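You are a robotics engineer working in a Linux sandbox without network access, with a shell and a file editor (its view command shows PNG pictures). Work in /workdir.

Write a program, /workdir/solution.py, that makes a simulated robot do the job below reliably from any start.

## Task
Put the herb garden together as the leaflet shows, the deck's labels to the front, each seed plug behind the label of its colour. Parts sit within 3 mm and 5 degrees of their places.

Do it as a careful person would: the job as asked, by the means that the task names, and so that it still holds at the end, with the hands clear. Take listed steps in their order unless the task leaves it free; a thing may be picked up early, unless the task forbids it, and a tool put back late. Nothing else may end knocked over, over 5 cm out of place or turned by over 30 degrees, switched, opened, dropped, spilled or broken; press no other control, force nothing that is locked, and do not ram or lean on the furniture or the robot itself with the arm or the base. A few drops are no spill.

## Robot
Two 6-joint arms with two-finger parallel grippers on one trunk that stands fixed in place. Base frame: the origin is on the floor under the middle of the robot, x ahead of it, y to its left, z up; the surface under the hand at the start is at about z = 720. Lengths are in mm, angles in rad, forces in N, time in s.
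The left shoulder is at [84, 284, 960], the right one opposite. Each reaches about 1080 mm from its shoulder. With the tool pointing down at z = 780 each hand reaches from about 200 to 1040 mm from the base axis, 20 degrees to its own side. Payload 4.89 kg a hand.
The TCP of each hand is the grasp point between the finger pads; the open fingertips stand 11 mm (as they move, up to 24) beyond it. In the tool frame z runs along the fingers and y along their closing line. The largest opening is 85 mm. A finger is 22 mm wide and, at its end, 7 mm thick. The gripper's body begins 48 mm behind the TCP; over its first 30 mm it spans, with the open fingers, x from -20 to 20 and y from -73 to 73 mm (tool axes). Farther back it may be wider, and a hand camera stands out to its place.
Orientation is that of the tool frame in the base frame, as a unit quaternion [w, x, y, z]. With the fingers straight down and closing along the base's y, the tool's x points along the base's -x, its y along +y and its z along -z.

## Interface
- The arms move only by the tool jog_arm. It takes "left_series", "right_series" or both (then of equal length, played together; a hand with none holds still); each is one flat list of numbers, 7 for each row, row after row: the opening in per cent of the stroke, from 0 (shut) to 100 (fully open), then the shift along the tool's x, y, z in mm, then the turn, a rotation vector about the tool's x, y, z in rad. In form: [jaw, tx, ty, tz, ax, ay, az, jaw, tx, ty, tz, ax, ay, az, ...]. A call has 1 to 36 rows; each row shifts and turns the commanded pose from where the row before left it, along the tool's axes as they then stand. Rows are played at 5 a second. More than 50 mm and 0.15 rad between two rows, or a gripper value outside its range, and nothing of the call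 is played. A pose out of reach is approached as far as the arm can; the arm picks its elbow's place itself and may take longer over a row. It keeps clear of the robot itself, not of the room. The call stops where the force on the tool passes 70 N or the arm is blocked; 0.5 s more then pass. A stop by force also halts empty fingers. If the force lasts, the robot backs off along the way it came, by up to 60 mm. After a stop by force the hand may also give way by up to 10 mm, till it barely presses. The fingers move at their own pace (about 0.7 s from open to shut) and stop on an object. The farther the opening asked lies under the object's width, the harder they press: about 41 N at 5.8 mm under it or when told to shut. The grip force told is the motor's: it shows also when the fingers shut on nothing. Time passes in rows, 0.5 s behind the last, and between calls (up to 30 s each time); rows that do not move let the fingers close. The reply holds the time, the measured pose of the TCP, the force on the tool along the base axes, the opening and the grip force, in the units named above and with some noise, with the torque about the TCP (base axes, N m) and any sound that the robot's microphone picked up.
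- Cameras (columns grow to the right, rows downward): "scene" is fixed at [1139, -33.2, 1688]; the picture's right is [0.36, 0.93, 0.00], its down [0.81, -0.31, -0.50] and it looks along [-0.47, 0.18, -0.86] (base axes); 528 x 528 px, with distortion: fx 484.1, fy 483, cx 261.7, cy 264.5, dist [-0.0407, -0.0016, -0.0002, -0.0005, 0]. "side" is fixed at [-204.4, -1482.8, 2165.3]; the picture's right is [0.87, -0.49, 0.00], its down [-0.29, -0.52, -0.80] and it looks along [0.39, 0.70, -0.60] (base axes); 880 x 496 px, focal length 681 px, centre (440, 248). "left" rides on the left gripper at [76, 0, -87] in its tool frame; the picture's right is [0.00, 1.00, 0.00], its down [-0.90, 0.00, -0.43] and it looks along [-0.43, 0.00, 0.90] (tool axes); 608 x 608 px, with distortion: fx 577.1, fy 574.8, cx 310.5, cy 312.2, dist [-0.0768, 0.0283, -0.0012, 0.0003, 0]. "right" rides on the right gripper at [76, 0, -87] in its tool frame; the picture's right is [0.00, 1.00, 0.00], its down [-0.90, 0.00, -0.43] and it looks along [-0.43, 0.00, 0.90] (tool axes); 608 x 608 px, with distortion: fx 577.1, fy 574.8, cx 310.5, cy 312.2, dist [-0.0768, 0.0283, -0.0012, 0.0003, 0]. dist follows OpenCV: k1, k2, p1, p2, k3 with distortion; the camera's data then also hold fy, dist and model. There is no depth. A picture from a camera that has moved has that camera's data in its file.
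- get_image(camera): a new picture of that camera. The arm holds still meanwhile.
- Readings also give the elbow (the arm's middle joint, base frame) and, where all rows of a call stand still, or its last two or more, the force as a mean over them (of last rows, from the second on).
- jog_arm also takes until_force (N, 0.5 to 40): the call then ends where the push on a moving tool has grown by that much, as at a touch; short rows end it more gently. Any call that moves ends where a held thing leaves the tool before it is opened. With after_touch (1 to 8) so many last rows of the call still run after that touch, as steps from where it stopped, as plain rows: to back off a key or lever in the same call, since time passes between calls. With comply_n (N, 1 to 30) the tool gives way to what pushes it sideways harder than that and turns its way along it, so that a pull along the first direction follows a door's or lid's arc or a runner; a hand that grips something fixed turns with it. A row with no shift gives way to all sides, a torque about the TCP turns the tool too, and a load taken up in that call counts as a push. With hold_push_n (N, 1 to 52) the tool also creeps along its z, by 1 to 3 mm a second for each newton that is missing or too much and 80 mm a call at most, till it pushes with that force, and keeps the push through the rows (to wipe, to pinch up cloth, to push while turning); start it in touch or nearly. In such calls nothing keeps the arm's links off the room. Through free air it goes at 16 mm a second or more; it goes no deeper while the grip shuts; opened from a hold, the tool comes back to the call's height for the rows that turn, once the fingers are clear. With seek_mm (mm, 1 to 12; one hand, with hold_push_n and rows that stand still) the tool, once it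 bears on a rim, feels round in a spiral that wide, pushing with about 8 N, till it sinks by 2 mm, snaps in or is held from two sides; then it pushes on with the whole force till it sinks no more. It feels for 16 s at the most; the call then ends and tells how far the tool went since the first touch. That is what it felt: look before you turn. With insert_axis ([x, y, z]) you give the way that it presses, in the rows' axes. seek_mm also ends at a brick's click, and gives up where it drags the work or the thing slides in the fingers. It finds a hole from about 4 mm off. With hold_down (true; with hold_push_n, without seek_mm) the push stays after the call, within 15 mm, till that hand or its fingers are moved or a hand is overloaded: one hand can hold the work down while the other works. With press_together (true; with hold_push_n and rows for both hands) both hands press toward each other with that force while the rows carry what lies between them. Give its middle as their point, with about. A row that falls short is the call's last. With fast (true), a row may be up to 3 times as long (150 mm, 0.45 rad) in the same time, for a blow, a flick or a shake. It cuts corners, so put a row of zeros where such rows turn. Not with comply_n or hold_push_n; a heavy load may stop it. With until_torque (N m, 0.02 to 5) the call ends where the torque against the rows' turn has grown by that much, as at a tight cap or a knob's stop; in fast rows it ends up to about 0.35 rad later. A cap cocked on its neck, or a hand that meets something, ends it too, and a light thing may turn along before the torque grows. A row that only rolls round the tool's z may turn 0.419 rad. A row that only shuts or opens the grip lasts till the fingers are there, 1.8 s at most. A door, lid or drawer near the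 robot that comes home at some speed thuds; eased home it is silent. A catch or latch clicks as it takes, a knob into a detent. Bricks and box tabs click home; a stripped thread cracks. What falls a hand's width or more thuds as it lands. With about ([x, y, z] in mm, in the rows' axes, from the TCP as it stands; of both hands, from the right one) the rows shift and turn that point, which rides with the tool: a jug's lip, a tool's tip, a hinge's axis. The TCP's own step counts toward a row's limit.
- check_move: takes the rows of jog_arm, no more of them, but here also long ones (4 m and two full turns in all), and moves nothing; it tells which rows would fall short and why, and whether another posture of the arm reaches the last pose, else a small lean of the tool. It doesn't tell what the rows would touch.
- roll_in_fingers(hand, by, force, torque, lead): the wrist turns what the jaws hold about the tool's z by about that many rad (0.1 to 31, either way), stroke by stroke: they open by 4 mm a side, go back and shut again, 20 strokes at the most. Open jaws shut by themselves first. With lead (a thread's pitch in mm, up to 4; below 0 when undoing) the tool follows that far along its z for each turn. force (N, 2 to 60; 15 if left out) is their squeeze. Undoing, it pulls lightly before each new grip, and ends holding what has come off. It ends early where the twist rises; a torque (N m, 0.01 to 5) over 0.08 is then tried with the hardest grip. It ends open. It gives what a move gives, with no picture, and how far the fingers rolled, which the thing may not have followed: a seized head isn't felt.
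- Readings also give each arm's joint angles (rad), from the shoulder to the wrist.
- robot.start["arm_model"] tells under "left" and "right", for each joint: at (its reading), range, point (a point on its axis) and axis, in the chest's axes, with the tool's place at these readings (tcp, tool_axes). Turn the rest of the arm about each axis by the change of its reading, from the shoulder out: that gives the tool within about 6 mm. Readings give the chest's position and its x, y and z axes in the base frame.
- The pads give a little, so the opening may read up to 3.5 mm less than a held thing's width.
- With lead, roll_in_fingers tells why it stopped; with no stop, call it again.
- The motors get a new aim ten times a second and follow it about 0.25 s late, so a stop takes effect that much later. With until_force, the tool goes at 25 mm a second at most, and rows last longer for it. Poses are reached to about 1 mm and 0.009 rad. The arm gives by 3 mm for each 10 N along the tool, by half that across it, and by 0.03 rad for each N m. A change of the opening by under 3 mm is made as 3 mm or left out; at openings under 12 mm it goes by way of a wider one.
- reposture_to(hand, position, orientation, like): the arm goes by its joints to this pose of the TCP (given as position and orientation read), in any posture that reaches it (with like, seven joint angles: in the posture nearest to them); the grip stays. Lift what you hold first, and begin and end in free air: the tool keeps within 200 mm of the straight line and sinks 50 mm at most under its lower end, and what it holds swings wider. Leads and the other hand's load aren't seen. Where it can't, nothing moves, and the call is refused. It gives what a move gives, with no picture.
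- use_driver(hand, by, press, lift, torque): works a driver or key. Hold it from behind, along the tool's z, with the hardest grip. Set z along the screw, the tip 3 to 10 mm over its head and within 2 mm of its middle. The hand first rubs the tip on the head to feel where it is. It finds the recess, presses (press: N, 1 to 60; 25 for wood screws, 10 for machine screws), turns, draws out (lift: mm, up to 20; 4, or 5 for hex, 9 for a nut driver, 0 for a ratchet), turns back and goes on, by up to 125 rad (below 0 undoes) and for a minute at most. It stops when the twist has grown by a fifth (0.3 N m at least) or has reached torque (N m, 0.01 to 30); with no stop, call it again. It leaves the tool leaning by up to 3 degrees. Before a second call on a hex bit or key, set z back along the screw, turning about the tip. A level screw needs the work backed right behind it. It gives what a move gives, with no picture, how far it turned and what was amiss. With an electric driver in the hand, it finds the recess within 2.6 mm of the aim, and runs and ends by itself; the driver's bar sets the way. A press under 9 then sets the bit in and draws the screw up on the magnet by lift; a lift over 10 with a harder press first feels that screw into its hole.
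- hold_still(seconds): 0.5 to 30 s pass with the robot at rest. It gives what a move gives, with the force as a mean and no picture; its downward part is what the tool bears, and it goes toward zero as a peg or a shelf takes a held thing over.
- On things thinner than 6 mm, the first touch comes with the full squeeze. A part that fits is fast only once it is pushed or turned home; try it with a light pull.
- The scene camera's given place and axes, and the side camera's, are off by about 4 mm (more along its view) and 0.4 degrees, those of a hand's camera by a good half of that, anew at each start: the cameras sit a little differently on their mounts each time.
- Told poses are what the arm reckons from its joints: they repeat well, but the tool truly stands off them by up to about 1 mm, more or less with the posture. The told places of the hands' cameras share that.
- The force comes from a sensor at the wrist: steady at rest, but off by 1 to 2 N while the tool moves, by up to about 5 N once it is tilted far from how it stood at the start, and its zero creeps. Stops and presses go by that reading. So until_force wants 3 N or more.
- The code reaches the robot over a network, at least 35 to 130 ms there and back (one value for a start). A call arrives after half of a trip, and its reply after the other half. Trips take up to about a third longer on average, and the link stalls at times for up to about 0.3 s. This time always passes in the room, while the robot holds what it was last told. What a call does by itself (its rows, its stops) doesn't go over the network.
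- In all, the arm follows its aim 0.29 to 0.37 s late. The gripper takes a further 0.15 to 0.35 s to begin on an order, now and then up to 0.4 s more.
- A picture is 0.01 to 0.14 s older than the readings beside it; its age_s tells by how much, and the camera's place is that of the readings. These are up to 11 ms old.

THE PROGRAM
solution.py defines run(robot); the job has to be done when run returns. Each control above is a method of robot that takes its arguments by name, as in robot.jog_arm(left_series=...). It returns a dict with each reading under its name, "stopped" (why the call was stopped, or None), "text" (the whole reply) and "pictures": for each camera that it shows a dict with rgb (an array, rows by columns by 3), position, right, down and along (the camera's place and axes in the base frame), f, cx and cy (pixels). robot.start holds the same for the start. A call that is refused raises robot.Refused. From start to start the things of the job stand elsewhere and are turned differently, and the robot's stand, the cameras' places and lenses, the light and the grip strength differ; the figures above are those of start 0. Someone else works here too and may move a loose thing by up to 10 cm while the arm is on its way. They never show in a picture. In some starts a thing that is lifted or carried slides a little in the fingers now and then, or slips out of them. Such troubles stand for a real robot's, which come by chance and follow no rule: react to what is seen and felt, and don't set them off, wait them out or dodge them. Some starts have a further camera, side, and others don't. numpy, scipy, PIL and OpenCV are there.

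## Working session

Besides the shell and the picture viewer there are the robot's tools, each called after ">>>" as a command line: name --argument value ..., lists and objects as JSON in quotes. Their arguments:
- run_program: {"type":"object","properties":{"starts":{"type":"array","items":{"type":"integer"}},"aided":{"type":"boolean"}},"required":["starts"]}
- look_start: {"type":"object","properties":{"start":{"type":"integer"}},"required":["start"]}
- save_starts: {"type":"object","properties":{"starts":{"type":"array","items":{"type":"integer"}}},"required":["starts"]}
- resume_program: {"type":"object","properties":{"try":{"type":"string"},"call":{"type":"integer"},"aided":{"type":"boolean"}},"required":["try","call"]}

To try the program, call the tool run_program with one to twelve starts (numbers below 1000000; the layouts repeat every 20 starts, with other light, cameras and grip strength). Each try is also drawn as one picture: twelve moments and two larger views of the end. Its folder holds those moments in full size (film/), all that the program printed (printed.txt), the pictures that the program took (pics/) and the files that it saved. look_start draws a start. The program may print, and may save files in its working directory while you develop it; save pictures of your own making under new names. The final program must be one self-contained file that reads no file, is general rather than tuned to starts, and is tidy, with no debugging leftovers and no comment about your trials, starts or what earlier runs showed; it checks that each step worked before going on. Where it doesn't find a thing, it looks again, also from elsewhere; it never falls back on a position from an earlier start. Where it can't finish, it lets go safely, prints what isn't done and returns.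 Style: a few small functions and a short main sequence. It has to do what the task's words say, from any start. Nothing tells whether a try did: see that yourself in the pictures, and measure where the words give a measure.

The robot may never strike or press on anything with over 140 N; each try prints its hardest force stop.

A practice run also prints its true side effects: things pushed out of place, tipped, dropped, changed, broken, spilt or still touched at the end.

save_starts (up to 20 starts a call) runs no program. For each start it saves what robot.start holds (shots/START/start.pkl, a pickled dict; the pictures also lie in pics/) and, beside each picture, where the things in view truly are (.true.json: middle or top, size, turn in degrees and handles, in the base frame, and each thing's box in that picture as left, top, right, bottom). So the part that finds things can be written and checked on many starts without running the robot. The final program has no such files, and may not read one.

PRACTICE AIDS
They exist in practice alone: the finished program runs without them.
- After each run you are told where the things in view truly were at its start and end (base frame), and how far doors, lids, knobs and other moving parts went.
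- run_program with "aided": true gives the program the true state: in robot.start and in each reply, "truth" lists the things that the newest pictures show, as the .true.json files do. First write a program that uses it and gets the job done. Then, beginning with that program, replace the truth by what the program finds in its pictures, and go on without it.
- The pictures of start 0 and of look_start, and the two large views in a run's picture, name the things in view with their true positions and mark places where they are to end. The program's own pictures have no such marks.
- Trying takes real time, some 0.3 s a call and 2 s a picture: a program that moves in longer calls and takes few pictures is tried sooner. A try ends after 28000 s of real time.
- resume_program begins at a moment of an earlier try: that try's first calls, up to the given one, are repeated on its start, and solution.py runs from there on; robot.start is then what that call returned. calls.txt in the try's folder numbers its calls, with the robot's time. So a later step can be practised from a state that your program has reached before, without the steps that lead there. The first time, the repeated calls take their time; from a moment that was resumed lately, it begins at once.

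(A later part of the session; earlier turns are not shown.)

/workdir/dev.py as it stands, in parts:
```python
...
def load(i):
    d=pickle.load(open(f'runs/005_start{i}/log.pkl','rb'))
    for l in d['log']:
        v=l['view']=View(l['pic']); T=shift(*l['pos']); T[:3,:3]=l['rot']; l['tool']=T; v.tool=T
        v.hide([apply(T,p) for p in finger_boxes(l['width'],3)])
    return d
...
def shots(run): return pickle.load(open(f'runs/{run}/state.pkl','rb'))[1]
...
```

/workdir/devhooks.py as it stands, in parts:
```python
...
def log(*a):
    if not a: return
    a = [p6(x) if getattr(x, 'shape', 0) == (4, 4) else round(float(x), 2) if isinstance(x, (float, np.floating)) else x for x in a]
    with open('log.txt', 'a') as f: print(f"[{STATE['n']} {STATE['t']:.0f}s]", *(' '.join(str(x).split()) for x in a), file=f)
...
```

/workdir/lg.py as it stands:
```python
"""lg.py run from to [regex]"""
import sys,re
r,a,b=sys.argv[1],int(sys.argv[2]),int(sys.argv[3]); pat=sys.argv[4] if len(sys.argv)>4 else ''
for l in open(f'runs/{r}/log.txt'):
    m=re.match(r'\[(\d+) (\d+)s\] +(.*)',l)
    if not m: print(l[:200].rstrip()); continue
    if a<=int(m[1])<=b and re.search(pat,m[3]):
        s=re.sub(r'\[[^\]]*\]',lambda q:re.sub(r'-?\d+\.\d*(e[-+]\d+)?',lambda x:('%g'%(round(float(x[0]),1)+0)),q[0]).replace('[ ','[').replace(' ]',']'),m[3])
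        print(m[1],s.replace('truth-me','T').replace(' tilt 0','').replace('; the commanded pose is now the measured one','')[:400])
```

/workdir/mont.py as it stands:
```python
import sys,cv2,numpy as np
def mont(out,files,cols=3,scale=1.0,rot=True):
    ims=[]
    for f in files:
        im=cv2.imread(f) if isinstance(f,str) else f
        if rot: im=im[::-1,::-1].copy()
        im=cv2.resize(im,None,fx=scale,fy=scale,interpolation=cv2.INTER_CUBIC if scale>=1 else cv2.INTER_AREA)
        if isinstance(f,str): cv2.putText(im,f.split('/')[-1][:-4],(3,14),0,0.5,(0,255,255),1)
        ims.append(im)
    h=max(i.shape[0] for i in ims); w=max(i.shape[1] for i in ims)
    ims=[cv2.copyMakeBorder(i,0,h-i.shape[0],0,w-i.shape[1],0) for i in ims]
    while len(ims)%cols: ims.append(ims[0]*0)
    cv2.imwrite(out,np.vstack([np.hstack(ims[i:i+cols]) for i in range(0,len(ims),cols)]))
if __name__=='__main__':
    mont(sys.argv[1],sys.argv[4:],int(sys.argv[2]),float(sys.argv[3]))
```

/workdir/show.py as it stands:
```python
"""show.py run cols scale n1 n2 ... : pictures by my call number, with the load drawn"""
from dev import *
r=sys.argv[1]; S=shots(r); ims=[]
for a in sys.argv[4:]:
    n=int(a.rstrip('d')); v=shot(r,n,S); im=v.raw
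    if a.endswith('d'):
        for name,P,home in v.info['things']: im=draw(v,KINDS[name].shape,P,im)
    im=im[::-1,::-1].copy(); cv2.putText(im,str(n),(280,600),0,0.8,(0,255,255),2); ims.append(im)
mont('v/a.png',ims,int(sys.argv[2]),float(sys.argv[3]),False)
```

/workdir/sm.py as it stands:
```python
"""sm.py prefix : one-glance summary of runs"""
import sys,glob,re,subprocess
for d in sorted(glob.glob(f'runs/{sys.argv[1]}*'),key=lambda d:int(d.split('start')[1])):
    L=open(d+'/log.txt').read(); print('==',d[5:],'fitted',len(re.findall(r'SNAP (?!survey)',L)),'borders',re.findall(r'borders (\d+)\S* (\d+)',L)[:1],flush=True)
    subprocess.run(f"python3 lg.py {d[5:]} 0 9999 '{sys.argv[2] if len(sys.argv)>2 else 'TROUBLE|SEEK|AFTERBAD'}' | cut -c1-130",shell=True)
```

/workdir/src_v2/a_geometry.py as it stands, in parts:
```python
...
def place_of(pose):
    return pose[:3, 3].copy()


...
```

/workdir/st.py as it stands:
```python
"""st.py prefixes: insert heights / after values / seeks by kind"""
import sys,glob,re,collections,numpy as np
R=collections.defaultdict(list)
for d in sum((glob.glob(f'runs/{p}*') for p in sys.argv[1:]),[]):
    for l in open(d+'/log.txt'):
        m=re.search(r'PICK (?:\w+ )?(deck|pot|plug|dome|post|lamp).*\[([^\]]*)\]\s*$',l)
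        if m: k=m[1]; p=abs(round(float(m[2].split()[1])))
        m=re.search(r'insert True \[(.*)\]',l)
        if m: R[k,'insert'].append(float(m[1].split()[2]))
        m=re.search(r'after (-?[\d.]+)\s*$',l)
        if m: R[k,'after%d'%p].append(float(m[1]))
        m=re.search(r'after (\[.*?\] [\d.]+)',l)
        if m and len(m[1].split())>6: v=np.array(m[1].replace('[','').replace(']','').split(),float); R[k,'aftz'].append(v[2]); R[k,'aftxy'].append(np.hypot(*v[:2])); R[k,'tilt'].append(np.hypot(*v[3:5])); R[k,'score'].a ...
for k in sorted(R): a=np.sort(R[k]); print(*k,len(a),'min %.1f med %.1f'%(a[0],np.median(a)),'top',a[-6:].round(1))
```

>>> run_program --starts '[140,141,142,147,120,125,129,130,132,134,135,139]' --aided true

```text
start 140: the program ran to its end; ended at 1408 s after 772 calls; force stops 0; side effects: none; picture: runs/026_start140/film.png
truly, at the start (base frame, mm): herb garden tank middle [677.0, 182.0, 755.0], turned -92.0 degrees; planting deck middle [700.0, 589.0, 733.0], turned 0.0 degrees; net pot middle [786.0, 108.0, 745.0], turned -152.0 degrees; green seed plug middle [676.0, -46.0, 742.0], turned -15.0 degrees; grow dome middle [489.0, -106.0, 736.0], turned 158.0 degrees; net pot middle [431.0, 213.0, 745.0], turned -80.0 degrees; purple seed plug middle [839.0, -57.0, 742.0], turned 26.0 degrees; grow dome middle [683.0, -200.0, 736.0], turned -106.0 degrees; net pot middle [828.0, 350.0, 745.0], turned 173.0 degrees; yellow seed plug middle [558.0, -111.0, 742.0], turned 51.0 degrees; grow dome middle [596.0, -249.0, 736.0], turned -147.0 degrees; net pot middle [532.0, 701.0, 745.0], turned -141.0 degrees; orange seed plug middle [550.0, -6.0, 742.0], turned -52.0 degrees; grow dome middle [798.0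, -178.0, 736.0], turned 93.0 degrees; net pot middle [797.0, 248.0, 745.0], turned -80.0 degrees; blue seed plug middle [791.0, -109.0, 742.0], turned 38.0 degrees
truly, at the end (base frame, mm): herb garden tank middle [681.0, 181.0, 755.0], turned -93.0 degrees; planting deck middle [681.0, 181.0, 796.0], turned -93.0 degrees; net pot middle [679.0, 180.0, 778.0], turned 166.0 degrees; green seed plug middle [686.0, 292.0, 793.0], turned 52.0 degrees; grow dome middle [686.0, 292.0, 808.0], turned -175.0 degrees; net pot middle [685.0, 292.0, 778.0], turned -82.0 degrees; purple seed plug middle [682.0, 237.0, 793.0], turned 24.0 degrees; grow dome middle [679.0, 181.0, 808.0], turned -148.0 degrees; net pot middle [673.0, 69.0, 778.0], turned 38.0 degrees; yellow seed plug middle [679.0, 180.0, 793.0], turned 52.0 degrees; grow dome middle [675.0, 125.0, 808.0], turned -49.0 degrees; net pot middle [676.0, 125.0, 778.0], turned -175.0 degrees; orange seed plug middle [675.0, 125.0, 793.0], turned -55.0 degrees; grow dome middle [673.0, 68.0, 808.0], turned 140.0 degrees; net pot middle [682.0, 236.0, 778.0], turned -123.0 degrees; blue seed plug middle [673.0, 70.0, 793.0], turned 44.0 degrees
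Trouble: test drop pot
Trouble: the left hand did not get to its goal (it fell short)
Trouble: the right hand did not get to its goal (it fell short)
Trouble: test drop dome
Trouble: the right hand did not get to its goal (stopped in row 6 (right hand): the held thing left the tool; the commanded pose is now the measured one)
Trouble: test drop post
Trouble: test drop post
Trouble: test drop lamp
The herb garden is put together.

start 141: the program ran to its end; ended at 1534 s after 863 calls; force stops 0; side effects: none; picture: runs/026_start141/film.png
truly, at the start (base frame, mm): herb garden tank middle [648.0, 156.0, 755.0], turned -92.0 degrees; planting deck middle [649.0, 549.0, 733.0], turned -3.0 degrees; net pot middle [403.0, 336.0, 745.0], turned -108.0 degrees; green seed plug middle [766.0, -22.0, 742.0], turned -43.0 degrees; grow dome middle [395.0, -344.0, 736.0], turned -74.0 degrees; net pot middle [554.0, 443.0, 745.0], turned -32.0 degrees; purple seed plug middle [637.0, -102.0, 742.0], turned -114.0 degrees; grow dome middle [699.0, -182.0, 736.0], turned -117.0 degrees; net pot middle [640.0, 432.0, 745.0], turned 41.0 degrees; yellow seed plug middle [412.0, -110.0, 742.0], turned -114.0 degrees; grow dome middle [370.0, -21.0, 736.0], turned -90.0 degrees; net pot middle [451.0, 111.0, 745.0], turned 72.0 degrees; orange seed plug middle [473.0, -42.0, 742.0], turned -84.0 degrees; grow dome middle [517.0, -219.0, 736.0], turned -80.0 degrees; net pot middle [751.0, 159.0, 745.0], turned 39.0 degrees; blue seed plug middle [576.0, -196.0, 742.0], turned -119.0 degrees
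truly, at the end (base frame, mm): herb garden tank middle [650.0, 155.0, 755.0], turned -93.0 degrees; planting deck middle [650.0, 155.0, 796.0], turned -93.0 degrees; net pot middle [645.0, 98.0, 778.0], turned -149.0 degrees; green seed plug middle [652.0, 266.0, 793.0], turned -46.0 degrees; grow dome middle [649.0, 155.0, 808.0], turned -117.0 degrees; net pot middle [642.0, 43.0, 778.0], turned 94.0 degrees; purple seed plug middle [651.0, 210.0, 793.0], turned -117.0 degrees; grow dome middle [642.0, 43.0, 808.0], turned -37.0 degrees; net pot middle [649.0, 155.0, 778.0], turned 0.0 degrees; yellow seed plug middle [649.0, 155.0, 793.0], turned -91.0 degrees; grow dome middle [651.0, 210.0, 808.0], turned -132.0 degrees; net pot middle [653.0, 267.0, 778.0], turned 71.0 degrees; orange seed plug middle [645.0, 99.0, 793.0], turned -86.0 degrees; grow dome middle [644.0, 99.0, 808.0], turned -30.0 degrees; net pot middle [651.0, 210.0, 778.0], turned -3.0 degrees; blue seed plug middle [642.0, 42.0, 793.0], turned -142.0 degrees
Trouble: test drop pot
Trouble: test drop yellow plug
Trouble: test drop blue plug
Trouble: test drop dome
Trouble: test drop post
Trouble: test drop post
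Trouble: no post is to be seen
Trouble: the post is no longer where it was
Trouble: the post is no longer where it was
Trouble: no post is to be seen
Trouble: the post is no longer where it was
Not fitted: post, lamp

start 142: the program ran to its end; ended at 1572 s after 853 calls; force stops 0; side effects: none; picture: runs/026_start142/film.png
truly, at the start (base frame, mm): herb garden tank middle [491.0, -29.0, 755.0], turned -92.0 degrees; planting deck middle [519.0, 434.0, 733.0], turned 171.0 degrees; net pot middle [402.0, 201.0, 745.0], turned -126.0 degrees; green seed plug middle [398.0, -118.0, 742.0], turned -99.0 degrees; grow dome middle [326.0, -318.0, 736.0], turned -119.0 degrees; net pot middle [613.0, -44.0, 745.0], turned -58.0 degrees; purple seed plug middle [542.0, -282.0, 742.0], turned -6.0 degrees; grow dome middle [618.0, -446.0, 736.0], turned 109.0 degrees; net pot middle [385.0, 283.0, 745.0], turned 103.0 degrees; yellow seed plug middle [484.0, -343.0, 742.0], turned -93.0 degrees; grow dome middle [426.0, -382.0, 736.0], turned 48.0 degrees; net pot middle [475.0, 213.0, 745.0], turned 31.0 degrees; orange seed plug middle [429.0, -246.0, 742.0], turned -9.0 degrees; grow dome middle [460.0, -561.0, 736.0], turned -5.0 degrees; net pot middle [560.0, 248.0, 745.0], turned 58.0 degrees; blue seed plug middle [455.0, -294.0, 742.0], turned 106.0 degrees
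truly, at the end (base frame, mm): herb garden tank middle [493.0, -31.0, 755.0], turned -93.0 degrees; planting deck middle [493.0, -32.0, 796.0], turned -92.0 degrees; net pot middle [495.0, 80.0, 778.0], turned -129.0 degrees; green seed plug middle [495.0, 80.0, 793.0], turned -91.0 degrees; grow dome middle [485.0, -145.0, 808.0], turned 8.0 degrees; net pot middle [488.0, -87.0, 778.0], turned -100.0 degrees; purple seed plug middle [493.0, 25.0, 793.0], turned -9.0 degrees; grow dome middle [489.0, -32.0, 808.0], turned 145.0 degrees; net pot middle [486.0, -144.0, 778.0], turned -114.0 degrees; yellow seed plug middle [490.0, -31.0, 793.0], turned -64.0 degrees; grow dome middle [493.0, 24.0, 808.0], turned 5.0 degrees; net pot middle [493.0, 25.0, 778.0], turned -11.0 degrees; orange seed plug middle [489.0, -86.0, 793.0], turned -80.0 degrees; grow dome middle [488.0, -87.0, 808.0], turned -8.0 degrees; net pot middle [490.0, -32.0, 778.0], turned 17.0 degrees; blue seed plug middle [486.0, -143.0, 793.0], turned -97.0 degrees
Trouble: the pot is no longer where it was
Trouble: test drop pot
Trouble: test drop yellow plug
Trouble: test drop blue plug
Trouble: test drop dome
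Trouble: test drop post
Trouble: test drop post
Trouble: test drop lamp
The herb garden is put together.

start 147: the program ran to its end; ended at 1783 s after 942 calls; force stops 0; side effects: none; picture: runs/026_start147/film.png
truly, at the start (base frame, mm): herb garden tank middle [544.0, 64.0, 755.0], turned -95.0 degrees; planting deck middle [601.0, 505.0, 733.0], turned 85.0 degrees; net pot middle [686.0, 228.0, 745.0], turned 120.0 degrees; green seed plug middle [551.0, -166.0, 742.0], turned -81.0 degrees; grow dome middle [386.0, -240.0, 736.0], turned -157.0 degrees; net pot middle [437.0, 265.0, 745.0], turned 165.0 degrees; purple seed plug middle [664.0, -129.0, 742.0], turned -98.0 degrees; grow dome middle [437.0, -444.0, 736.0], turned 95.0 degrees; net pot middle [589.0, 305.0, 745.0], turned 33.0 degrees; yellow seed plug middle [524.0, -266.0, 742.0], turned -103.0 degrees; grow dome middle [402.0, -356.0, 736.0], turned -64.0 degrees; net pot middle [436.0, 370.0, 745.0], turned 107.0 degrees; orange seed plug middle [489.0, -207.0, 742.0], turned -66.0 degrees; grow dome middle [621.0, -274.0, 736.0], turned 137.0 degrees; net pot middle [692.0, -29.0, 745.0], turned -41.0 degrees; blue seed plug middle [608.0, -175.0, 742.0], turned -99.0 degrees
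truly, at the end (base frame, mm): herb garden tank middle [546.0, 62.0, 755.0], turned -94.0 degrees; planting deck middle [546.0, 62.0, 796.0], turned -94.0 degrees; net pot middle [544.0, 62.0, 778.0], turned 75.0 degrees; green seed plug middle [552.0, 173.0, 793.0], turned -25.0 degrees; grow dome middle [543.0, 62.0, 808.0], turned -121.0 degrees; net pot middle [553.0, 173.0, 778.0], turned 161.0 degrees; purple seed plug middle [548.0, 118.0, 793.0], turned -103.0 degrees; grow dome middle [539.0, 6.0, 808.0], turned 131.0 degrees; net pot middle [548.0, 118.0, 778.0], turned -11.0 degrees; yellow seed plug middle [543.0, 62.0, 793.0], turned 170.0 degrees; grow dome middle [535.0, -50.0, 808.0], turned -15.0 degrees; net pot middle [539.0, 7.0, 778.0], turned 62.0 degrees; orange seed plug middle [539.0, 8.0, 793.0], turned -61.0 degrees; grow dome middle [552.0, 173.0, 808.0], turned 162.0 degrees; net pot middle [535.0, -49.0, 778.0], turned -58.0 degrees; blue seed plug middle [534.0, -49.0, 793.0], turned -71.0 degrees
Trouble: the left hand did not get to its goal (stopped in row 9 (left hand): the held thing left the tool; the commanded pose is now the measured one)
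Trouble: test drop yellow plug
Trouble: test drop blue plug
Trouble: test drop dome
Trouble: test drop post
Trouble: test drop post
Trouble: test drop lamp
Trouble: the lamp is no longer where it was
Trouble: the lamp is no longer where it was
Trouble: the lamp is no longer where it was
Trouble: the lamp is no longer where it was
Trouble: the lamp is no longer where it was
Not fitted: lamp

start 120: the program ran to its end; ended at 1640 s after 888 calls; force stops 0; side effects: none; picture: runs/026_start120/film.png
truly, at the start (base frame, mm): herb garden tank middle [677.0, 182.0, 755.0], turned -92.0 degrees; planting deck middle [700.0, 589.0, 733.0], turned 0.0 degrees; net pot middle [786.0, 108.0, 745.0], turned -152.0 degrees; green seed plug middle [676.0, -46.0, 742.0], turned -15.0 degrees; grow dome middle [489.0, -106.0, 736.0], turned 158.0 degrees; net pot middle [431.0, 213.0, 745.0], turned -80.0 degrees; purple seed plug middle [839.0, -57.0, 742.0], turned 26.0 degrees; grow dome middle [683.0, -200.0, 736.0], turned -106.0 degrees; net pot middle [828.0, 350.0, 745.0], turned 173.0 degrees; yellow seed plug middle [558.0, -111.0, 742.0], turned 51.0 degrees; grow dome middle [596.0, -249.0, 736.0], turned -147.0 degrees; net pot middle [532.0, 701.0, 745.0], turned -141.0 degrees; orange seed plug middle [550.0, -6.0, 742.0], turned -52.0 degrees; grow dome middle [798.0, -178.0, 736.0], turned 93.0 degrees; net pot middle [797.0, 248.0, 745.0], turned -80.0 degrees; blue seed plug middle [791.0, -109.0, 742.0], turned 38.0 degrees
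truly, at the end (base frame, mm): herb garden tank middle [679.0, 180.0, 755.0], turned -92.0 degrees; planting deck middle [679.0, 180.0, 796.0], turned -93.0 degrees; net pot middle [677.0, 180.0, 778.0], turned -114.0 degrees; green seed plug middle [681.0, 292.0, 793.0], turned 53.0 degrees; grow dome middle [682.0, 291.0, 808.0], turned 126.0 degrees; net pot middle [682.0, 292.0, 778.0], turned -78.0 degrees; purple seed plug middle [680.0, 235.0, 793.0], turned 24.0 degrees; grow dome middle [677.0, 179.0, 808.0], turned -149.0 degrees; net pot middle [671.0, 68.0, 778.0], turned 120.0 degrees; yellow seed plug middle [676.0, 180.0, 793.0], turned 51.0 degrees; grow dome middle [675.0, 123.0, 808.0], turned -162.0 degrees; net pot middle [674.0, 124.0, 778.0], turned -94.0 degrees; orange seed plug middle [675.0, 124.0, 793.0], turned -55.0 degrees; grow dome middle [671.0, 68.0, 808.0], turned 51.0 degrees; net pot middle [680.0, 235.0, 778.0], turned -117.0 degrees; blue seed plug middle [671.0, 68.0, 793.0], turned 44.0 degrees
Trouble: test drop pot
Trouble: test drop yellow plug
Trouble: the right hand did not get to its goal (it fell short)
Trouble: the left hand did not get to its goal (stopped in row 7 (left hand): the held thing left the tool; the commanded pose is now the measured one)
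Trouble: test drop dome
Trouble: test drop post
Trouble: test drop post
Trouble: test drop lamp
The herb garden is put together.

start 125: the program ran to its end; ended at 808 s after 472 calls; force stops 0; side effects: none; picture: runs/026_start125/film.png
truly, at the start (base frame, mm): herb garden tank middle [574.0, 89.0, 755.0], turned -88.0 degrees; planting deck middle [577.0, 480.0, 733.0], turned 5.0 degrees; net pot middle [346.0, 115.0, 745.0], turned -28.0 degrees; green seed plug middle [596.0, -156.0, 742.0], turned -69.0 degrees; grow dome middle [315.0, -302.0, 736.0], turned -95.0 degrees; net pot middle [362.0, 192.0, 745.0], turned 74.0 degrees; purple seed plug middle [679.0, -188.0, 742.0], turned 0.0 degrees; grow dome middle [399.0, -127.0, 736.0], turned -149.0 degrees; net pot middle [692.0, 616.0, 745.0], turned 130.0 degrees; yellow seed plug middle [463.0, -209.0, 742.0], turned -120.0 degrees; grow dome middle [708.0, 14.0, 736.0], turned 103.0 degrees; net pot middle [718.0, 233.0, 745.0], turned -174.0 degrees; orange seed plug middle [494.0, -132.0, 742.0], turned -108.0 degrees; grow dome middle [393.0, -358.0, 736.0], turned 129.0 degrees; net pot middle [284.0, 258.0, 745.0], turned -71.0 degrees; blue seed plug middle [634.0, -234.0, 742.0], turned -85.0 degrees
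truly, at the end (base frame, mm): herb garden tank middle [575.0, 87.0, 755.0], turned -88.0 degrees; planting deck middle [576.0, 87.0, 796.0], turned -88.0 degrees; net pot middle [569.0, 199.0, 778.0], turned -26.0 degrees; green seed plug middle [569.0, 198.0, 793.0], turned -76.0 degrees; grow dome middle [578.0, -26.0, 808.0], turned 21.0 degrees; net pot middle [571.0, 143.0, 778.0], turned 37.0 degrees; purple seed plug middle [572.0, 144.0, 793.0], turned 3.0 degrees; grow dome middle [569.0, 198.0, 808.0], turned -116.0 degrees; net pot middle [578.0, -26.0, 778.0], turned 43.0 degrees; yellow seed plug middle [574.0, 87.0, 793.0], turned -119.0 degrees; grow dome middle [574.0, 86.0, 808.0], turned 146.0 degrees; net pot middle [574.0, 87.0, 778.0], turned 149.0 degrees; orange seed plug middle [575.0, 31.0, 793.0], turned -89.0 degrees; grow dome middle [575.0, 30.0, 808.0], turned 172.0 degrees; net pot middle [576.0, 31.0, 778.0], turned -111.0 degrees; blue seed plug middle [578.0, -26.0, 793.0], turned -83.0 degrees
The herb garden is put together.

start 129: the program ran to its end; ended at 929 s after 551 calls; force stops 0; side effects: none; picture: runs/026_start129/film.png
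truly, at the start (base frame, mm): herb garden tank middle [748.0, 15.0, 755.0], turned -88.0 degrees; planting deck middle [748.0, 432.0, 733.0], turned 173.0 degrees; net pot middle [628.0, 247.0, 745.0], turned -13.0 degrees; green seed plug middle [710.0, -241.0, 742.0], turned -39.0 degrees; grow dome middle [833.0, -332.0, 736.0], turned 80.0 degrees; net pot middle [505.0, 85.0, 745.0], turned 11.0 degrees; purple seed plug middle [885.0, -200.0, 742.0], turned 43.0 degrees; grow dome middle [863.0, -417.0, 736.0], turned 57.0 degrees; net pot middle [865.0, 34.0, 745.0], turned -121.0 degrees; yellow seed plug middle [525.0, -233.0, 742.0], turned -109.0 degrees; grow dome middle [720.0, -407.0, 736.0], turned 36.0 degrees; net pot middle [775.0, 308.0, 745.0], turned -138.0 degrees; orange seed plug middle [639.0, -301.0, 742.0], turned -106.0 degrees; grow dome middle [871.0, -122.0, 736.0], turned -179.0 degrees; net pot middle [470.0, 160.0, 745.0], turned -111.0 degrees; blue seed plug middle [708.0, -326.0, 742.0], turned -99.0 degrees
truly, at the end (base frame, mm): herb garden tank middle [750.0, 13.0, 755.0], turned -89.0 degrees; planting deck middle [749.0, 13.0, 796.0], turned -89.0 degrees; net pot middle [746.0, 69.0, 778.0], turned 28.0 degrees; green seed plug middle [745.0, 124.0, 793.0], turned -46.0 degrees; grow dome middle [746.0, 69.0, 808.0], turned 41.0 degrees; net pot middle [745.0, 125.0, 778.0], turned 14.0 degrees; purple seed plug middle [746.0, 68.0, 793.0], turned 45.0 degrees; grow dome middle [749.0, -99.0, 808.0], turned 16.0 degrees; net pot middle [749.0, -99.0, 778.0], turned -159.0 degrees; yellow seed plug middle [748.0, 13.0, 793.0], turned -107.0 degrees; grow dome middle [749.0, -43.0, 808.0], turned 77.0 degrees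; net pot middle [748.0, 13.0, 778.0], turned -96.0 degrees; orange seed plug middle [749.0, -43.0, 793.0], turned -105.0 degrees; grow dome middle [744.0, 125.0, 808.0], turned 131.0 degrees; net pot middle [749.0, -43.0, 778.0], turned -70.0 degrees; blue seed plug middle [748.0, -100.0, 793.0], turned -99.0 degrees
The herb garden is put together.

start 130: the program ran to its end; ended at 810 s after 469 calls; force stops 0; side effects: none; picture: runs/026_start130/film.png
truly, at the start (base frame, mm): herb garden tank middle [685.0, 27.0, 755.0], turned -90.0 degrees; planting deck middle [656.0, 464.0, 733.0], turned 9.0 degrees; net pot middle [828.0, 21.0, 745.0], turned 88.0 degrees; green seed plug middle [563.0, -137.0, 742.0], turned -98.0 degrees; grow dome middle [824.0, -92.0, 736.0], turned -114.0 degrees; net pot middle [728.0, 280.0, 745.0], turned -164.0 degrees; purple seed plug middle [832.0, -171.0, 742.0], turned 111.0 degrees; grow dome middle [770.0, -233.0, 736.0], turned -138.0 degrees; net pot middle [801.0, 113.0, 745.0], turned -6.0 degrees; yellow seed plug middle [489.0, -144.0, 742.0], turned -54.0 degrees; grow dome middle [617.0, -375.0, 736.0], turned -115.0 degrees; net pot middle [512.0, 99.0, 745.0], turned 20.0 degrees; orange seed plug middle [566.0, -73.0, 742.0], turned 94.0 degrees; grow dome middle [524.0, -292.0, 736.0], turned -75.0 degrees; net pot middle [746.0, 349.0, 745.0], turned 64.0 degrees; blue seed plug middle [602.0, -253.0, 742.0], turned -83.0 degrees
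truly, at the end (base frame, mm): herb garden tank middle [686.0, 26.0, 755.0], turned -90.0 degrees; planting deck middle [686.0, 26.0, 796.0], turned -90.0 degrees; net pot middle [684.0, 26.0, 778.0], turned 48.0 degrees; green seed plug middle [684.0, 138.0, 793.0], turned -109.0 degrees; grow dome middle [684.0, 139.0, 808.0], turned -84.0 degrees; net pot middle [683.0, -31.0, 778.0], turned -124.0 degrees; purple seed plug middle [683.0, 82.0, 793.0], turned 111.0 degrees; grow dome middle [684.0, 81.0, 808.0], turned -177.0 degrees; net pot middle [683.0, 81.0, 778.0], turned 33.0 degrees; yellow seed plug middle [684.0, 26.0, 793.0], turned -55.0 degrees; grow dome middle [685.0, -87.0, 808.0], turned -155.0 degrees; net pot middle [683.0, 138.0, 778.0], turned 19.0 degrees; orange seed plug middle [682.0, -31.0, 793.0], turned 94.0 degrees; grow dome middle [684.0, 26.0, 808.0], turned -115.0 degrees; net pot middle [684.0, -87.0, 778.0], turned 106.0 degrees; blue seed plug middle [684.0, -86.0, 793.0], turned -82.0 degrees
The herb garden is put together.

start 132: the program ran to its end; ended at 816 s after 465 calls; force stops 0; side effects: none; picture: runs/026_start132/film.png
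truly, at the start (base frame, mm): herb garden tank middle [633.0, 130.0, 755.0], turned 107.0 degrees; planting deck middle [460.0, 597.0, 733.0], turned -174.0 degrees; net pot middle [346.0, 122.0, 745.0], turned 57.0 degrees; green seed plug middle [551.0, -103.0, 742.0], turned -103.0 degrees; grow dome middle [516.0, -221.0, 736.0], turned -97.0 degrees; net pot middle [318.0, 379.0, 745.0], turned 170.0 degrees; purple seed plug middle [622.0, -94.0, 742.0], turned 134.0 degrees; grow dome middle [674.0, -289.0, 736.0], turned -179.0 degrees; net pot middle [531.0, 367.0, 745.0], turned -13.0 degrees; yellow seed plug middle [376.0, -41.0, 742.0], turned -91.0 degrees; grow dome middle [628.0, -159.0, 736.0], turned -133.0 degrees; net pot middle [559.0, 437.0, 745.0], turned -14.0 degrees; orange seed plug middle [440.0, -96.0, 742.0], turned 40.0 degrees; grow dome middle [298.0, -154.0, 736.0], turned 19.0 degrees; net pot middle [430.0, 362.0, 745.0], turned -145.0 degrees; blue seed plug middle [553.0, -150.0, 742.0], turned -88.0 degrees
truly, at the end (base frame, mm): herb garden tank middle [631.0, 134.0, 755.0], turned 107.0 degrees; planting deck middle [632.0, 134.0, 796.0], turned 107.0 degrees; net pot middle [666.0, 27.0, 778.0], turned 53.0 degrees; green seed plug middle [666.0, 27.0, 793.0], turned -66.0 degrees; grow dome middle [618.0, 188.0, 808.0], turned -41.0 degrees; net pot middle [602.0, 242.0, 778.0], turned 146.0 degrees; purple seed plug middle [649.0, 80.0, 793.0], turned 110.0 degrees; grow dome middle [601.0, 241.0, 808.0], turned -123.0 degrees; net pot middle [650.0, 81.0, 778.0], turned -38.0 degrees; yellow seed plug middle [634.0, 136.0, 793.0], turned -105.0 degrees; grow dome middle [667.0, 27.0, 808.0], turned -148.0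 degrees; net pot middle [618.0, 188.0, 778.0], turned -38.0 degrees; orange seed plug middle [618.0, 189.0, 793.0], turned 26.0 degrees; grow dome middle [650.0, 81.0, 808.0], turned -6.0 degrees; net pot middle [634.0, 135.0, 778.0], turned -169.0 degrees; blue seed plug middle [601.0, 242.0, 793.0], turned -101.0 degrees
The herb garden is put together.

start 134: the program ran to its end; ended at 844 s after 487 calls; force stops 0; side effects: none; picture: runs/026_start134/film.png
truly, at the start (base frame, mm): herb garden tank middle [623.0, 153.0, 755.0], turned -92.0 degrees; planting deck middle [642.0, 611.0, 733.0], turned -162.0 degrees; net pot middle [734.0, 265.0, 745.0], turned -62.0 degrees; green seed plug middle [684.0, -88.0, 742.0], turned -57.0 degrees; grow dome middle [748.0, -387.0, 736.0], turned -135.0 degrees; net pot middle [465.0, 332.0, 745.0], turned -153.0 degrees; purple seed plug middle [783.0, -60.0, 742.0], turned -163.0 degrees; grow dome middle [771.0, -171.0, 736.0], turned 54.0 degrees; net pot middle [544.0, 478.0, 745.0], turned -54.0 degrees; yellow seed plug middle [435.0, -118.0, 742.0], turned -93.0 degrees; grow dome middle [374.0, -16.0, 736.0], turned 79.0 degrees; net pot middle [374.0, 301.0, 745.0], turned 179.0 degrees; orange seed plug middle [574.0, -94.0, 742.0], turned -98.0 degrees; grow dome middle [640.0, -221.0, 736.0], turned -40.0 degrees; net pot middle [745.0, 151.0, 745.0], turned 40.0 degrees; blue seed plug middle [630.0, -85.0, 742.0], turned -73.0 degrees
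truly, at the end (base frame, mm): herb garden tank middle [625.0, 152.0, 755.0], turned -92.0 degrees; planting deck middle [625.0, 152.0, 796.0], turned -92.0 degrees; net pot middle [626.0, 207.0, 778.0], turned -104.0 degrees; green seed plug middle [628.0, 264.0, 793.0], turned -50.0 degrees; grow dome middle [618.0, 40.0, 808.0], turned -96.0 degrees; net pot middle [629.0, 264.0, 778.0], turned -156.0 degrees; purple seed plug middle [626.0, 207.0, 793.0], turned -166.0 degrees; grow dome middle [621.0, 96.0, 808.0], turned 90.0 degrees; net pot middle [618.0, 39.0, 778.0], turned -97.0 degrees; yellow seed plug middle [623.0, 152.0, 793.0], turned -96.0 degrees; grow dome middle [626.0, 207.0, 808.0], turned 36.0 degrees; net pot middle [621.0, 96.0, 778.0], turned 137.0 degrees; orange seed plug middle [620.0, 96.0, 793.0], turned -101.0 degrees; grow dome middle [624.0, 151.0, 808.0], turned -7.0 degrees; net pot middle [624.0, 151.0, 778.0], turned -2.0 degrees; blue seed plug middle [617.0, 40.0, 793.0], turned -126.0 degrees
The herb garden is put together.

start 135: the program ran to its end; ended at 857 s after 500 calls; force stops 0; side effects: none; picture: runs/026_start135/film.png
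truly, at the start (base frame, mm): herb garden tank middle [535.0, 77.0, 755.0], turned -90.0 degrees; planting deck middle [488.0, 530.0, 733.0], turned -10.0 degrees; net pot middle [329.0, 237.0, 745.0], turned 14.0 degrees; green seed plug middle [438.0, 0.0, 742.0], turned -15.0 degrees; grow dome middle [575.0, -224.0, 736.0], turned 18.0 degrees; net pot middle [407.0, 315.0, 745.0], turned -119.0 degrees; purple seed plug middle [637.0, -168.0, 742.0], turned -159.0 degrees; grow dome middle [495.0, -333.0, 736.0], turned -10.0 degrees; net pot middle [480.0, 390.0, 745.0], turned 118.0 degrees; yellow seed plug middle [433.0, -228.0, 742.0], turned -99.0 degrees; grow dome middle [677.0, -68.0, 736.0], turned 104.0 degrees; net pot middle [397.0, 412.0, 745.0], turned -101.0 degrees; orange seed plug middle [477.0, -143.0, 742.0], turned 84.0 degrees; grow dome middle [393.0, -318.0, 736.0], turned -65.0 degrees; net pot middle [654.0, 237.0, 745.0], turned -172.0 degrees; blue seed plug middle [520.0, -195.0, 742.0], turned -97.0 degrees
truly, at the end (base frame, mm): herb garden tank middle [536.0, 75.0, 755.0], turned -90.0 degrees; planting deck middle [536.0, 75.0, 796.0], turned -90.0 degrees; net pot middle [534.0, 187.0, 778.0], turned 15.0 degrees; green seed plug middle [533.0, 187.0, 793.0], turned -14.0 degrees; grow dome middle [534.0, 130.0, 808.0], turned -23.0 degrees; net pot middle [534.0, 75.0, 778.0], turned -158.0 degrees; purple seed plug middle [534.0, 130.0, 793.0], turned -159.0 degrees; grow dome middle [534.0, -37.0, 808.0], turned -51.0 degrees; net pot middle [534.0, 19.0, 778.0], turned 78.0 degrees; yellow seed plug middle [534.0, 75.0, 793.0], turned -100.0 degrees; grow dome middle [534.0, 187.0, 808.0], turned 65.0 degrees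; net pot middle [535.0, -37.0, 778.0], turned -142.0 degrees; orange seed plug middle [533.0, 19.0, 793.0], turned 55.0 degrees; grow dome middle [533.0, 75.0, 808.0], turned -106.0 degrees; net pot middle [534.0, 130.0, 778.0], turned 148.0 degrees; blue seed plug middle [534.0, -37.0, 793.0], turned -98.0 degrees
Trouble: the right hand did not get to its goal (stopped in row 6 (right hand): the held thing left the tool; the commanded pose is now the measured one)
The herb garden is put together.

start 139: the program ran to its end; ended at 817 s after 459 calls; force stops 0; side effects: none; picture: runs/026_start139/film.png
truly, at the start (base frame, mm): herb garden tank middle [691.0, 125.0, 755.0], turned -87.0 degrees; planting deck middle [578.0, 568.0, 733.0], turned -7.0 degrees; net pot middle [635.0, 458.0, 745.0], turned -99.0 degrees; green seed plug middle [698.0, -99.0, 742.0], turned -99.0 degrees; grow dome middle [786.0, -302.0, 736.0], turned 77.0 degrees; net pot middle [744.0, 367.0, 745.0], turned 164.0 degrees; purple seed plug middle [805.0, -10.0, 742.0], turned -29.0 degrees; grow dome middle [595.0, -234.0, 736.0], turned 166.0 degrees; net pot middle [544.0, 441.0, 745.0], turned -24.0 degrees; yellow seed plug middle [469.0, -63.0, 742.0], turned -97.0 degrees; grow dome middle [516.0, -292.0, 736.0], turned 126.0 degrees; net pot middle [663.0, 364.0, 745.0], turned -110.0 degrees; orange seed plug middle [596.0, -90.0, 742.0], turned -64.0 degrees; grow dome middle [652.0, -417.0, 736.0], turned 39.0 degrees; net pot middle [821.0, 111.0, 745.0], turned 123.0 degrees; blue seed plug middle [570.0, -157.0, 742.0], turned -60.0 degrees
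truly, at the end (base frame, mm): herb garden tank middle [693.0, 124.0, 755.0], turned -88.0 degrees; planting deck middle [694.0, 124.0, 796.0], turned -88.0 degrees; net pot middle [691.0, 123.0, 778.0], turned -137.0 degrees; green seed plug middle [687.0, 235.0, 793.0], turned -27.0 degrees; grow dome middle [694.0, 67.0, 808.0], turned 38.0 degrees; net pot middle [689.0, 180.0, 778.0], turned -153.0 degrees; purple seed plug middle [689.0, 179.0, 793.0], turned -27.0 degrees; grow dome middle [688.0, 234.0, 808.0], turned 137.0 degrees; net pot middle [694.0, 67.0, 778.0], turned 19.0 degrees; yellow seed plug middle [691.0, 123.0, 793.0], turned -105.0 degrees; grow dome middle [689.0, 179.0, 808.0], turned 89.0 degrees; net pot middle [688.0, 235.0, 778.0], turned -106.0 degrees; orange seed plug middle [694.0, 67.0, 793.0], turned -61.0 degrees; grow dome middle [695.0, 12.0, 808.0], turned 2.0 degrees; net pot middle [696.0, 12.0, 778.0], turned 86.0 degrees; blue seed plug middle [696.0, 13.0, 793.0], turned -57.0 degrees
The herb garden is put together.
```

```bash
cd /workdir; python3 sm.py 026 'SEEK|AFTERBAD|CAUGHT|DETOUR|fell short' | cut -c1-100; python3 st.py 026; python3 lg.py 026_start141 660 900 'DROPPED|detect post|EXAM' | cut -c1-140;  python3 lg.py 026_start147 760 990 'DROPPED|detect lamp|EXAM|room' | cut -c1-140; ls runs/026_start141/film | tail -4
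```

```text
== 026_start120 fitted 19 borders [('882', '748')]
364 TROUBLE the right hand did not get to its goal (it fell short)
== 026_start125 fitted 19 borders [('764', '655')]
== 026_start129 fitted 19 borders [('939', '558')]
464 AFTERBAD
484 AFTERBAD
505 AFTERBAD
527 AFTERBAD
== 026_start130 fitted 19 borders [('880', '613')]
== 026_start132 fitted 19 borders [('786', '709')]
== 026_start134 fitted 19 borders [('840', '700')]
77 AFTERBAD
== 026_start135 fitted 19 borders [('738', '652')]
== 026_start139 fitted 19 borders [('855', '700')]
== 026_start140 fitted 19 borders [('889', '752')]
283 TROUBLE the left hand did not get to its goal (it fell short)
343 TROUBLE the right hand did not get to its goal (it fell short)
== 026_start141 fitted 17 borders [('838', '703')]
== 026_start142 fitted 19 borders [('705', '561')]
== 026_start147 fitted 18 borders [('783', '652')]
deck aftxy 13 min 0.5 med 0.9 top [1.  1.  1.1 1.1 1.4 3.5]
deck aftz 13 min -1.7 med -0.8 top [-0.7 -0.6 -0.3 -0.2 -0.1  5.6]
deck insert 13 min -1.1 med 0.5 top [0.7 0.8 0.8 1.1 1.2 1.2]
deck score 13 min 9.9 med 10.0 top [10. 10. 10. 10. 10. 10.]
deck tilt 13 min 0.4 med 0.7 top [0.8 0.9 0.9 1.  1.1 1.2]
dome after0 57 min -1.8 med -0.7 top [-0.4 -0.4 -0.3 -0.3 -0.1 -0. ]
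dome after15 3 min -2.0 med -1.7 top [-2.  -1.7 -1.7]
dome insert 60 min -6.9 med -0.4 top [0.4 0.5 0.5 0.7 0.7 1.2]
lamp aftxy 14 min 0.5 med 1.0 top [1.2 2.2 2.4 2.7 2.7 2.9]
lamp aftz 14 min -1.9 med -0.8 top [-0.6 -0.6 -0.4 -0.4 -0.2 -0.1]
lamp insert 14 min -1.6 med -0.2 top [-0.   0.1  0.2  0.4  0.5  0.7]
lamp score 14 min 9.3 med 9.7 top [ 9.7  9.7  9.8  9.8 10.  10. ]
lamp tilt 14 min 0.9 med 1.2 top [1.3 1.3 1.3 1.3 1.4 1.5]
plug after0 57 min -0.8 med 0.1 top [0.6 0.8 0.8 0.9 1.  1.2]
plug after15 3 min 0.2 med 0.3 top [0.2 0.3 0.7]
plug insert 60 min -2.2 med -0.8 top [-0.  -0.   0.   0.   0.2  0.3]
post after0 20 min 0.5 med 1.1 top [1.5 1.5 1.8 1.8 2.  2. ]
post after15 3 min 0.4 med 0.8 top [0.4 0.8 1.4]
post insert 23 min -0.6 med 0.5 top [0.8 0.9 1.  1.  1.2 1.3]
pot after0 55 min -0.2 med 0.5 top [1.2 1.2 1.3 1.3 1.4 1.4]
pot after15 5 min 0.3 med 1.1 top [0.4 0.6 1.1 1.4 1.6]
pot insert 60 min -5.1 med -0.3 top [0.2 0.2 0.3 0.3 0.4 0.4]
660 detect post [0.9 0.6] [0 0]
688 detect post [1] [0]
688 EXAMINE post 3 [152.1 -76.2 0] [-0.9 0.4 0] 
711 DROPPED post [432.8 389.7]
737 detect post [] []
763 detect post [0.6] [0]
769 detect post [] []
769 EXAMINE post 3
795 detect post [0.8] [0]
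801 detect post [] []
801 EXAMINE post 3
827 detect post [] []
853 detect post [0.6 0.6] [0 0]
857 detect post [] []
857 EXAMINE post 2
774 EXAMINE post 2 [-8.7 0.5 -0.2] [0 0 1] 
806 DROPPED lamp
832 detect lamp [0.8 0.7 0.7] [-1 0 0]
834 detect lamp [] []
834 EXAMINE lamp 1
858 detect lamp [0.9 0.7 0.6] [0 -1 0]
860 detect lamp [] []
860 EXAMINE lamp 1
884 detect lamp [0.8 0.7 0.6] [0 0 0]
886 detect lamp [] []
886 EXAMINE lamp 1
910 detect lamp [0.8 0.8 0.6] [0 -1 0]
912 detect lamp [] []
912 EXAMINE lamp 1
936 detect lamp [0.8 0.7 0.6] [0 0 0]
938 detect lamp [] []
938 EXAMINE lamp 1
08_905s.png
09_1116s.png
10_1309s.png
11_1534s.png
```

```bash
cd /workdir && python3 lg.py 026_start129 440 560 'PICK|aim|insert|after|AFTER' | cut -c1-140; python3 lg.py 026_start134 56 110 'hold|insert|after|AFTER|aim' | cut -c1-140; python3 - <<'E'
from dev import *
for r,a,b in (('026_start141',711,738),('026_start147',806,835)):
    S=shots(r); print(r,[n for n in S if a<=n<=b])
S=pickle.load(open('runs/026_start147/state.pkl','rb'))[0]
for n in (832,858,884,910): print([(place_of(P),P[:3,0],P[:3,2]) for k,P,h in S[n]['things'] if k=='lamp'])
E
python3 show.py 026_start129 2 0.8 464 549; cp v/a.png v/b.png
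```

```text
441 after 1.4
443 PICK lamp left [621.5 -35.8 720] [0 0 1] 1.6 [84.2 0 0]
454 aim [1 -2.3 0 0 0 0.1] 0.84 73 T [0.8 1.1 0] yaw -0.1
460 insert True [0.1 -0.4 -1.6] 50.0
464 aim [-1.1 0.8 0 0 0 -0.1] 0.28 36 T [0.1 0 0] yaw 0.0
464 after [-1 2.2 -1.8 1.3 -0.1 -0.1] 0.93 
464 AFTERBAD
474 aim [0.1 -0.1 0 0 0 0] 0.82 73 T [0.9 1.2 0] yaw -0.1
480 insert True [-0.2 0 -1.2] 50.0
484 aim [-1.7 0.8 0 0 0 0] 0.27 36 T [0.1 -0.5 0] yaw -0.0
484 after [-1.3 2.4 -1.6 1.3 -0.1 -0.2] 0.94 
484 AFTERBAD
494 aim [0.1 0.1 0 0 0 0] 0.86 72 T [0.8 1.3 0] yaw -0.1
501 insert True [-0.3 0.4 -1.4] 50.0
505 aim [0 0 0 0 0 0] 0.0 36 T [0.8 1.3 0] yaw -0.1
505 after [-1.2 2.4 -1.9 1.3 -0.2 0] 0.93 
505 AFTERBAD
515 aim [-0.1 -0.1 0 0 0 0] 0.84 74 T [0.8 1.3 0] yaw -0.0
523 insert True [0.1 0.7 -1.5] 50.0
527 aim [-1.6 0.9 0 0 0 -0.1] 0.24 36 T [-0.1 -0.4 0] yaw 0.1
527 after [-1.4 2.5 -1.8 1.3 -0.1 -0.1] 0.94 
527 AFTERBAD
537 aim [-0.2 0.2 0 0 0 0.1] 0.85 76 T [0.7 1.1 0] yaw -0.1
545 insert True [-0.2 0 -1.3] 50.0
549 aim [-1.8 0.5 0 0 0 -0.1] 0.21 36 T [0.1 -0.7 0] yaw -0.0
549 after [-1 2 -1.7 1.4 -0.1 -0.2] 0.94 
57 hold [-0.1 -0.7 0.1 0 0.3 0] 1.0 6.0 T [-1.4 -0.3 -0.8] tilt 1 yaw -0.1
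57 aim [-0.3 -0.2 0 0 0 0.1] 1.0 83 T [-1 -0.9 0] yaw -0.1
59 hold [0.1 -0.1 8 0.3 -0.4 0.3] 0.94 6.0 T [-0.1 -1.2 3.3] tilt 3 yaw 0.5
61 hold [0.2 0.5 0.5 0.2 -0.4 0.1] 0.93 6.0 T [0.6 -1.4 3.7] tilt 3 yaw 0.7
63 hold [0.2 0.3 -0.1 0.2 -0.3 0] 0.97 6.0 T [0.5 -1.2 3.1] tilt 3 yaw 0.8
65 hold [0.1 0 -0.7 0.2 0.1 0.1] 0.98 6.0 T [0.3 -1.4 3.1] tilt 3 yaw 0.8
67 hold [0.1 0.3 0.3 0.1 -0.5 0.1] 1.0 6.0 T [0.1 -1.1 3.8] tilt 4 yaw 0.6
69 hold [0.1 0.1 0.2 0.1 0.1 0] 0.98 6.0 T [0.8 -1.2 4] tilt 4 yaw 1.0
71 hold [0.1 0.1 -0.5 0.1 0.1 -0.1] 0.96 6.0 T [0.1 -1.4 2.9] tilt 3 yaw 0.9
73 insert True [2.8 -1.7 1.2] 6.0
77 aim [0.6 0.2 0 0 0 -0.1] 1.0 46 T [-1.1 -0.3 0] yaw 0.0
77 after [1.7 3 5.6 -1.2 -0.1 0.2] 1.0 T [2 -2.9 7] yaw -0.1
77 AFTERBAD
83 hold [0.1 -0.5 -0.9 0 -0.6 0] 1.0 6.0 T [-1.2 -0.7 -0.1] yaw -0.3
85 hold [-0.1 0.2 -0.1 0 0.2 -0.1] 1.0 6.0 T [-1 -0.6 0.6] tilt 1 yaw -0.2
87 hold [-0.1 -0.2 -0.7 0 0.2 -0.1] 1.0 6.0 T [-1.4 -0.7 0.2] tilt 1 yaw -0.0
87 aim [-0.6 -0.3 0 0 0 0.1] 1.0 84 T [-0.9 -1 0] yaw -0.0
89 hold [0 0 0.1 0 0 -0.1] 1.0 6.0 T [-0.4 -1 0] tilt 6 yaw 0.1
91 hold [-0.1 -0.1 0 0 0.3 -0.1] 1.0 6.0 T [-0.5 -0.8 0.2] tilt 6 yaw -0.1
93 hold [-0.1 -0.4 -0.4 0 0.2 0] 1.0 6.0 T [-1.5 0 -0.5] tilt 6 yaw -0.1
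95 hold [-0.1 0 -0.5 0 0.2 -0.1] 1.0 6.0 T [-1 -0.1 -0.8] tilt 6 yaw -0.3
97 hold [0 -0.1 0.3 0 -0.1 -0.1] 1.0 6.0 T [-1 -0.6 -1.1] tilt 6 yaw -0.8
99 hold [0 -0.2 -0.3 0 0 -0.1] 1.0 6.0 T [-1.2 0 -1.1] tilt 6 yaw -0.9
101 hold [-0.1 0 -0.5 0 0.2 -0.1] 1.0 6.0 T [-2 0 -1.4] tilt 6 yaw -0.6
103 insert True [3.5 -1.9 0.7] 6.0
107 aim [1 2.1 0 0 0 -0.5] 1.0 46 T [-0.9 -0.9 0] yaw 0.5
107 after [0.6 0.5 -0.2 -0.6 0 0] 1.0 T [1.1 -2 0] yaw -0.0
026_start141 [718, 720, 722, 724, 726, 729, 731, 733, 735, 737]
026_start147 [813, 815, 817, 819, 821, 824, 826, 828, 830, 832, 834]
[(array([ 807.74, -169.96,  740.4 ]), array([-0.06, -1.  , -0.  ]), array([ 0.,  0., -1.]))]
[(array([313.59,  19.62, 745.  ]), array([0.1, 1. , 0. ]), array([ 1. , -0.1,  0. ]))]
[(array([313.8 ,  19.71, 745.  ]), array([0.1 , 0.99, 0.  ]), array([ 0.99, -0.1 ,  0.  ]))]
[(array([314.2 ,  19.63, 745.  ]), array([0.1 , 0.99, 0.  ]), array([ 0.99, -0.1 ,  0.  ]))]
```

```bash
cd /workdir && python3 - <<'E'
import glob,re,numpy as np
np.set_printoptions(precision=1,suppress=True,linewidth=200)
for d in sorted(glob.glob('runs/02[236]_*')):
    T={'left':[], 'right':[]}; out=[]
    for l in open(d+'/log.txt'):
        m=re.search(r'PICK (?:\w+ )?(deck|pot|plug|dome|post|lamp) (\w+)',l)
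        if m: k,h=m[1],m[2]; first=True
        m=re.search(r'aim \[.*?\] ([\d.]+) \d+ truth-me \[(.*?)\]',l)
        if m and float(m[1])>.5:
            v=np.array(m[2].split(),float)[:2]
            if k!='lamp': T[h].append(v)
            elif first and T[h]: out.append(('lean',-(v-np.median(T[h],0)))); first=False
        m=re.search(r'after \[(.*?)\]',l)
        if m and k=='lamp': out.append(('after',np.array(m[1].split(),float)))
    print(d[5:],*[f'{a} {b}' for a,b in out[:2]])
E
python3 show.py 026_start141 3 0.66 729 731 733 735 737 801
```

```text
022_start100 lean [ 0.1 -1.1] after [ 1.2 -0.7  0.1 -0.8  0.6 -0.1]
022_start102 lean [0.3 0.1] after [-0.3 -0.8 -0.6 -0.9  0.4 -0.1]
022_start103 lean [-0.8 -0.8] after [ 0.5 -2.  -1.7 -1.2  0.4 -0.2]
022_start105 lean [ 0.5 -0.3] after [-0.2 -0.8 -0.1 -0.8  0.1 -0.2]
022_start106
022_start109 lean [-0.4 -0.4] after [-0.7  1.  -0.9  1.  -0.2 -0.1]
022_start11
022_start112 lean [ 0.1 -0.6] after [-0.3 -1.1 -0.7 -0.9  0.3 -0.1]
022_start114 lean [1. 0.] after [-0.2 -0.5 -0.1 -1.   0.3 -0.3]
022_start13
022_start17 lean [-0.4 -0.5] after [ 0.6 -1.5 -1.3 -1.3  0.2 -0.1]
022_start18
023_start120
023_start121 lean [-0.4  0.2] after [ 0.2 -1.1 -0.7 -1.   0.4 -0.2]
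023_start122 lean [-0.6 -0.3] after [ 0.8 -1.4 -0.8 -0.8  0.3 -0.2]
023_start123 lean [0.8 0.2] after [-0.2 -0.3  0.8 -0.9  0.2 -0.4]
023_start124 lean [-1.1 -0. ] after [ 0.5 -2.  -0.6 -1.1  0.4 -0.1]
023_start126 lean [0.1 0.6] after [ 0.1 -0.5 -0.2 -0.9  0.4 -0.1]
023_start127 lean [-0.   0.3] after [-0.4  0.4 -0.   0.7 -0.2 -0.1]
023_start128 lean [-0.5  1.1] after [-0.7 -1.  -0.6 -1.1  0.4 -0.4]
023_start131 lean [0.2 0.7] after [ 0.2 -0.3  0.1 -0.7  0.3 -0.1]
023_start133 lean [0.6 0.1] after [-0.1 -1.  -0.5 -1.   0.4 -0.3]
023_start137 lean [-0.5 -0.3] after [ 0.8 -1.1 -0.9 -1.1  0.4 -0.1]
023_start138 lean [0.8 0.3] after [-0.2 -0.2 -0.7 -0.7  0.5 -0.3]
026_start120 lean [-0.3 -0.2] after [ 0.5 -0.9 -0.4 -1.   0.3 -0.3]
026_start125 lean [-0.6  0.5] after [ 0.  -0.6 -0.1 -1.   0.2 -0.1]
026_start129 lean [-1.2 -1. ] after [-1.   2.2 -1.8  1.3 -0.1 -0.1]
026_start130 lean [-0.1 -0.1] after [ 0.3 -0.9 -0.6 -0.9  0.2  0.1]
026_start132 lean [-0.2 -0.8] after [-0.4 -0.3 -0.9 -0.9  0.3 -0.2]
026_start134 lean [-0.4  0.7] after [ 0.3 -0.6 -0.8 -0.9  0.4 -0.1]
026_start135 lean [-1.1 -0.1] after [-0.3  1.2 -0.8  1.4 -0.3  0.1]
026_start139 lean [-0.2 -0.6] after [ 0.2 -0.8 -0.4 -1.3  0.3  0.1]
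026_start140 lean [-0.1 -0.1] after [ 0.5 -0.4 -0.2 -0.9  0.4 -0.3]
026_start141
026_start142 lean [-0.3  0.2] after [ 0.1 -0.8 -0.6 -1.1  0.4  0. ]
026_start147
```

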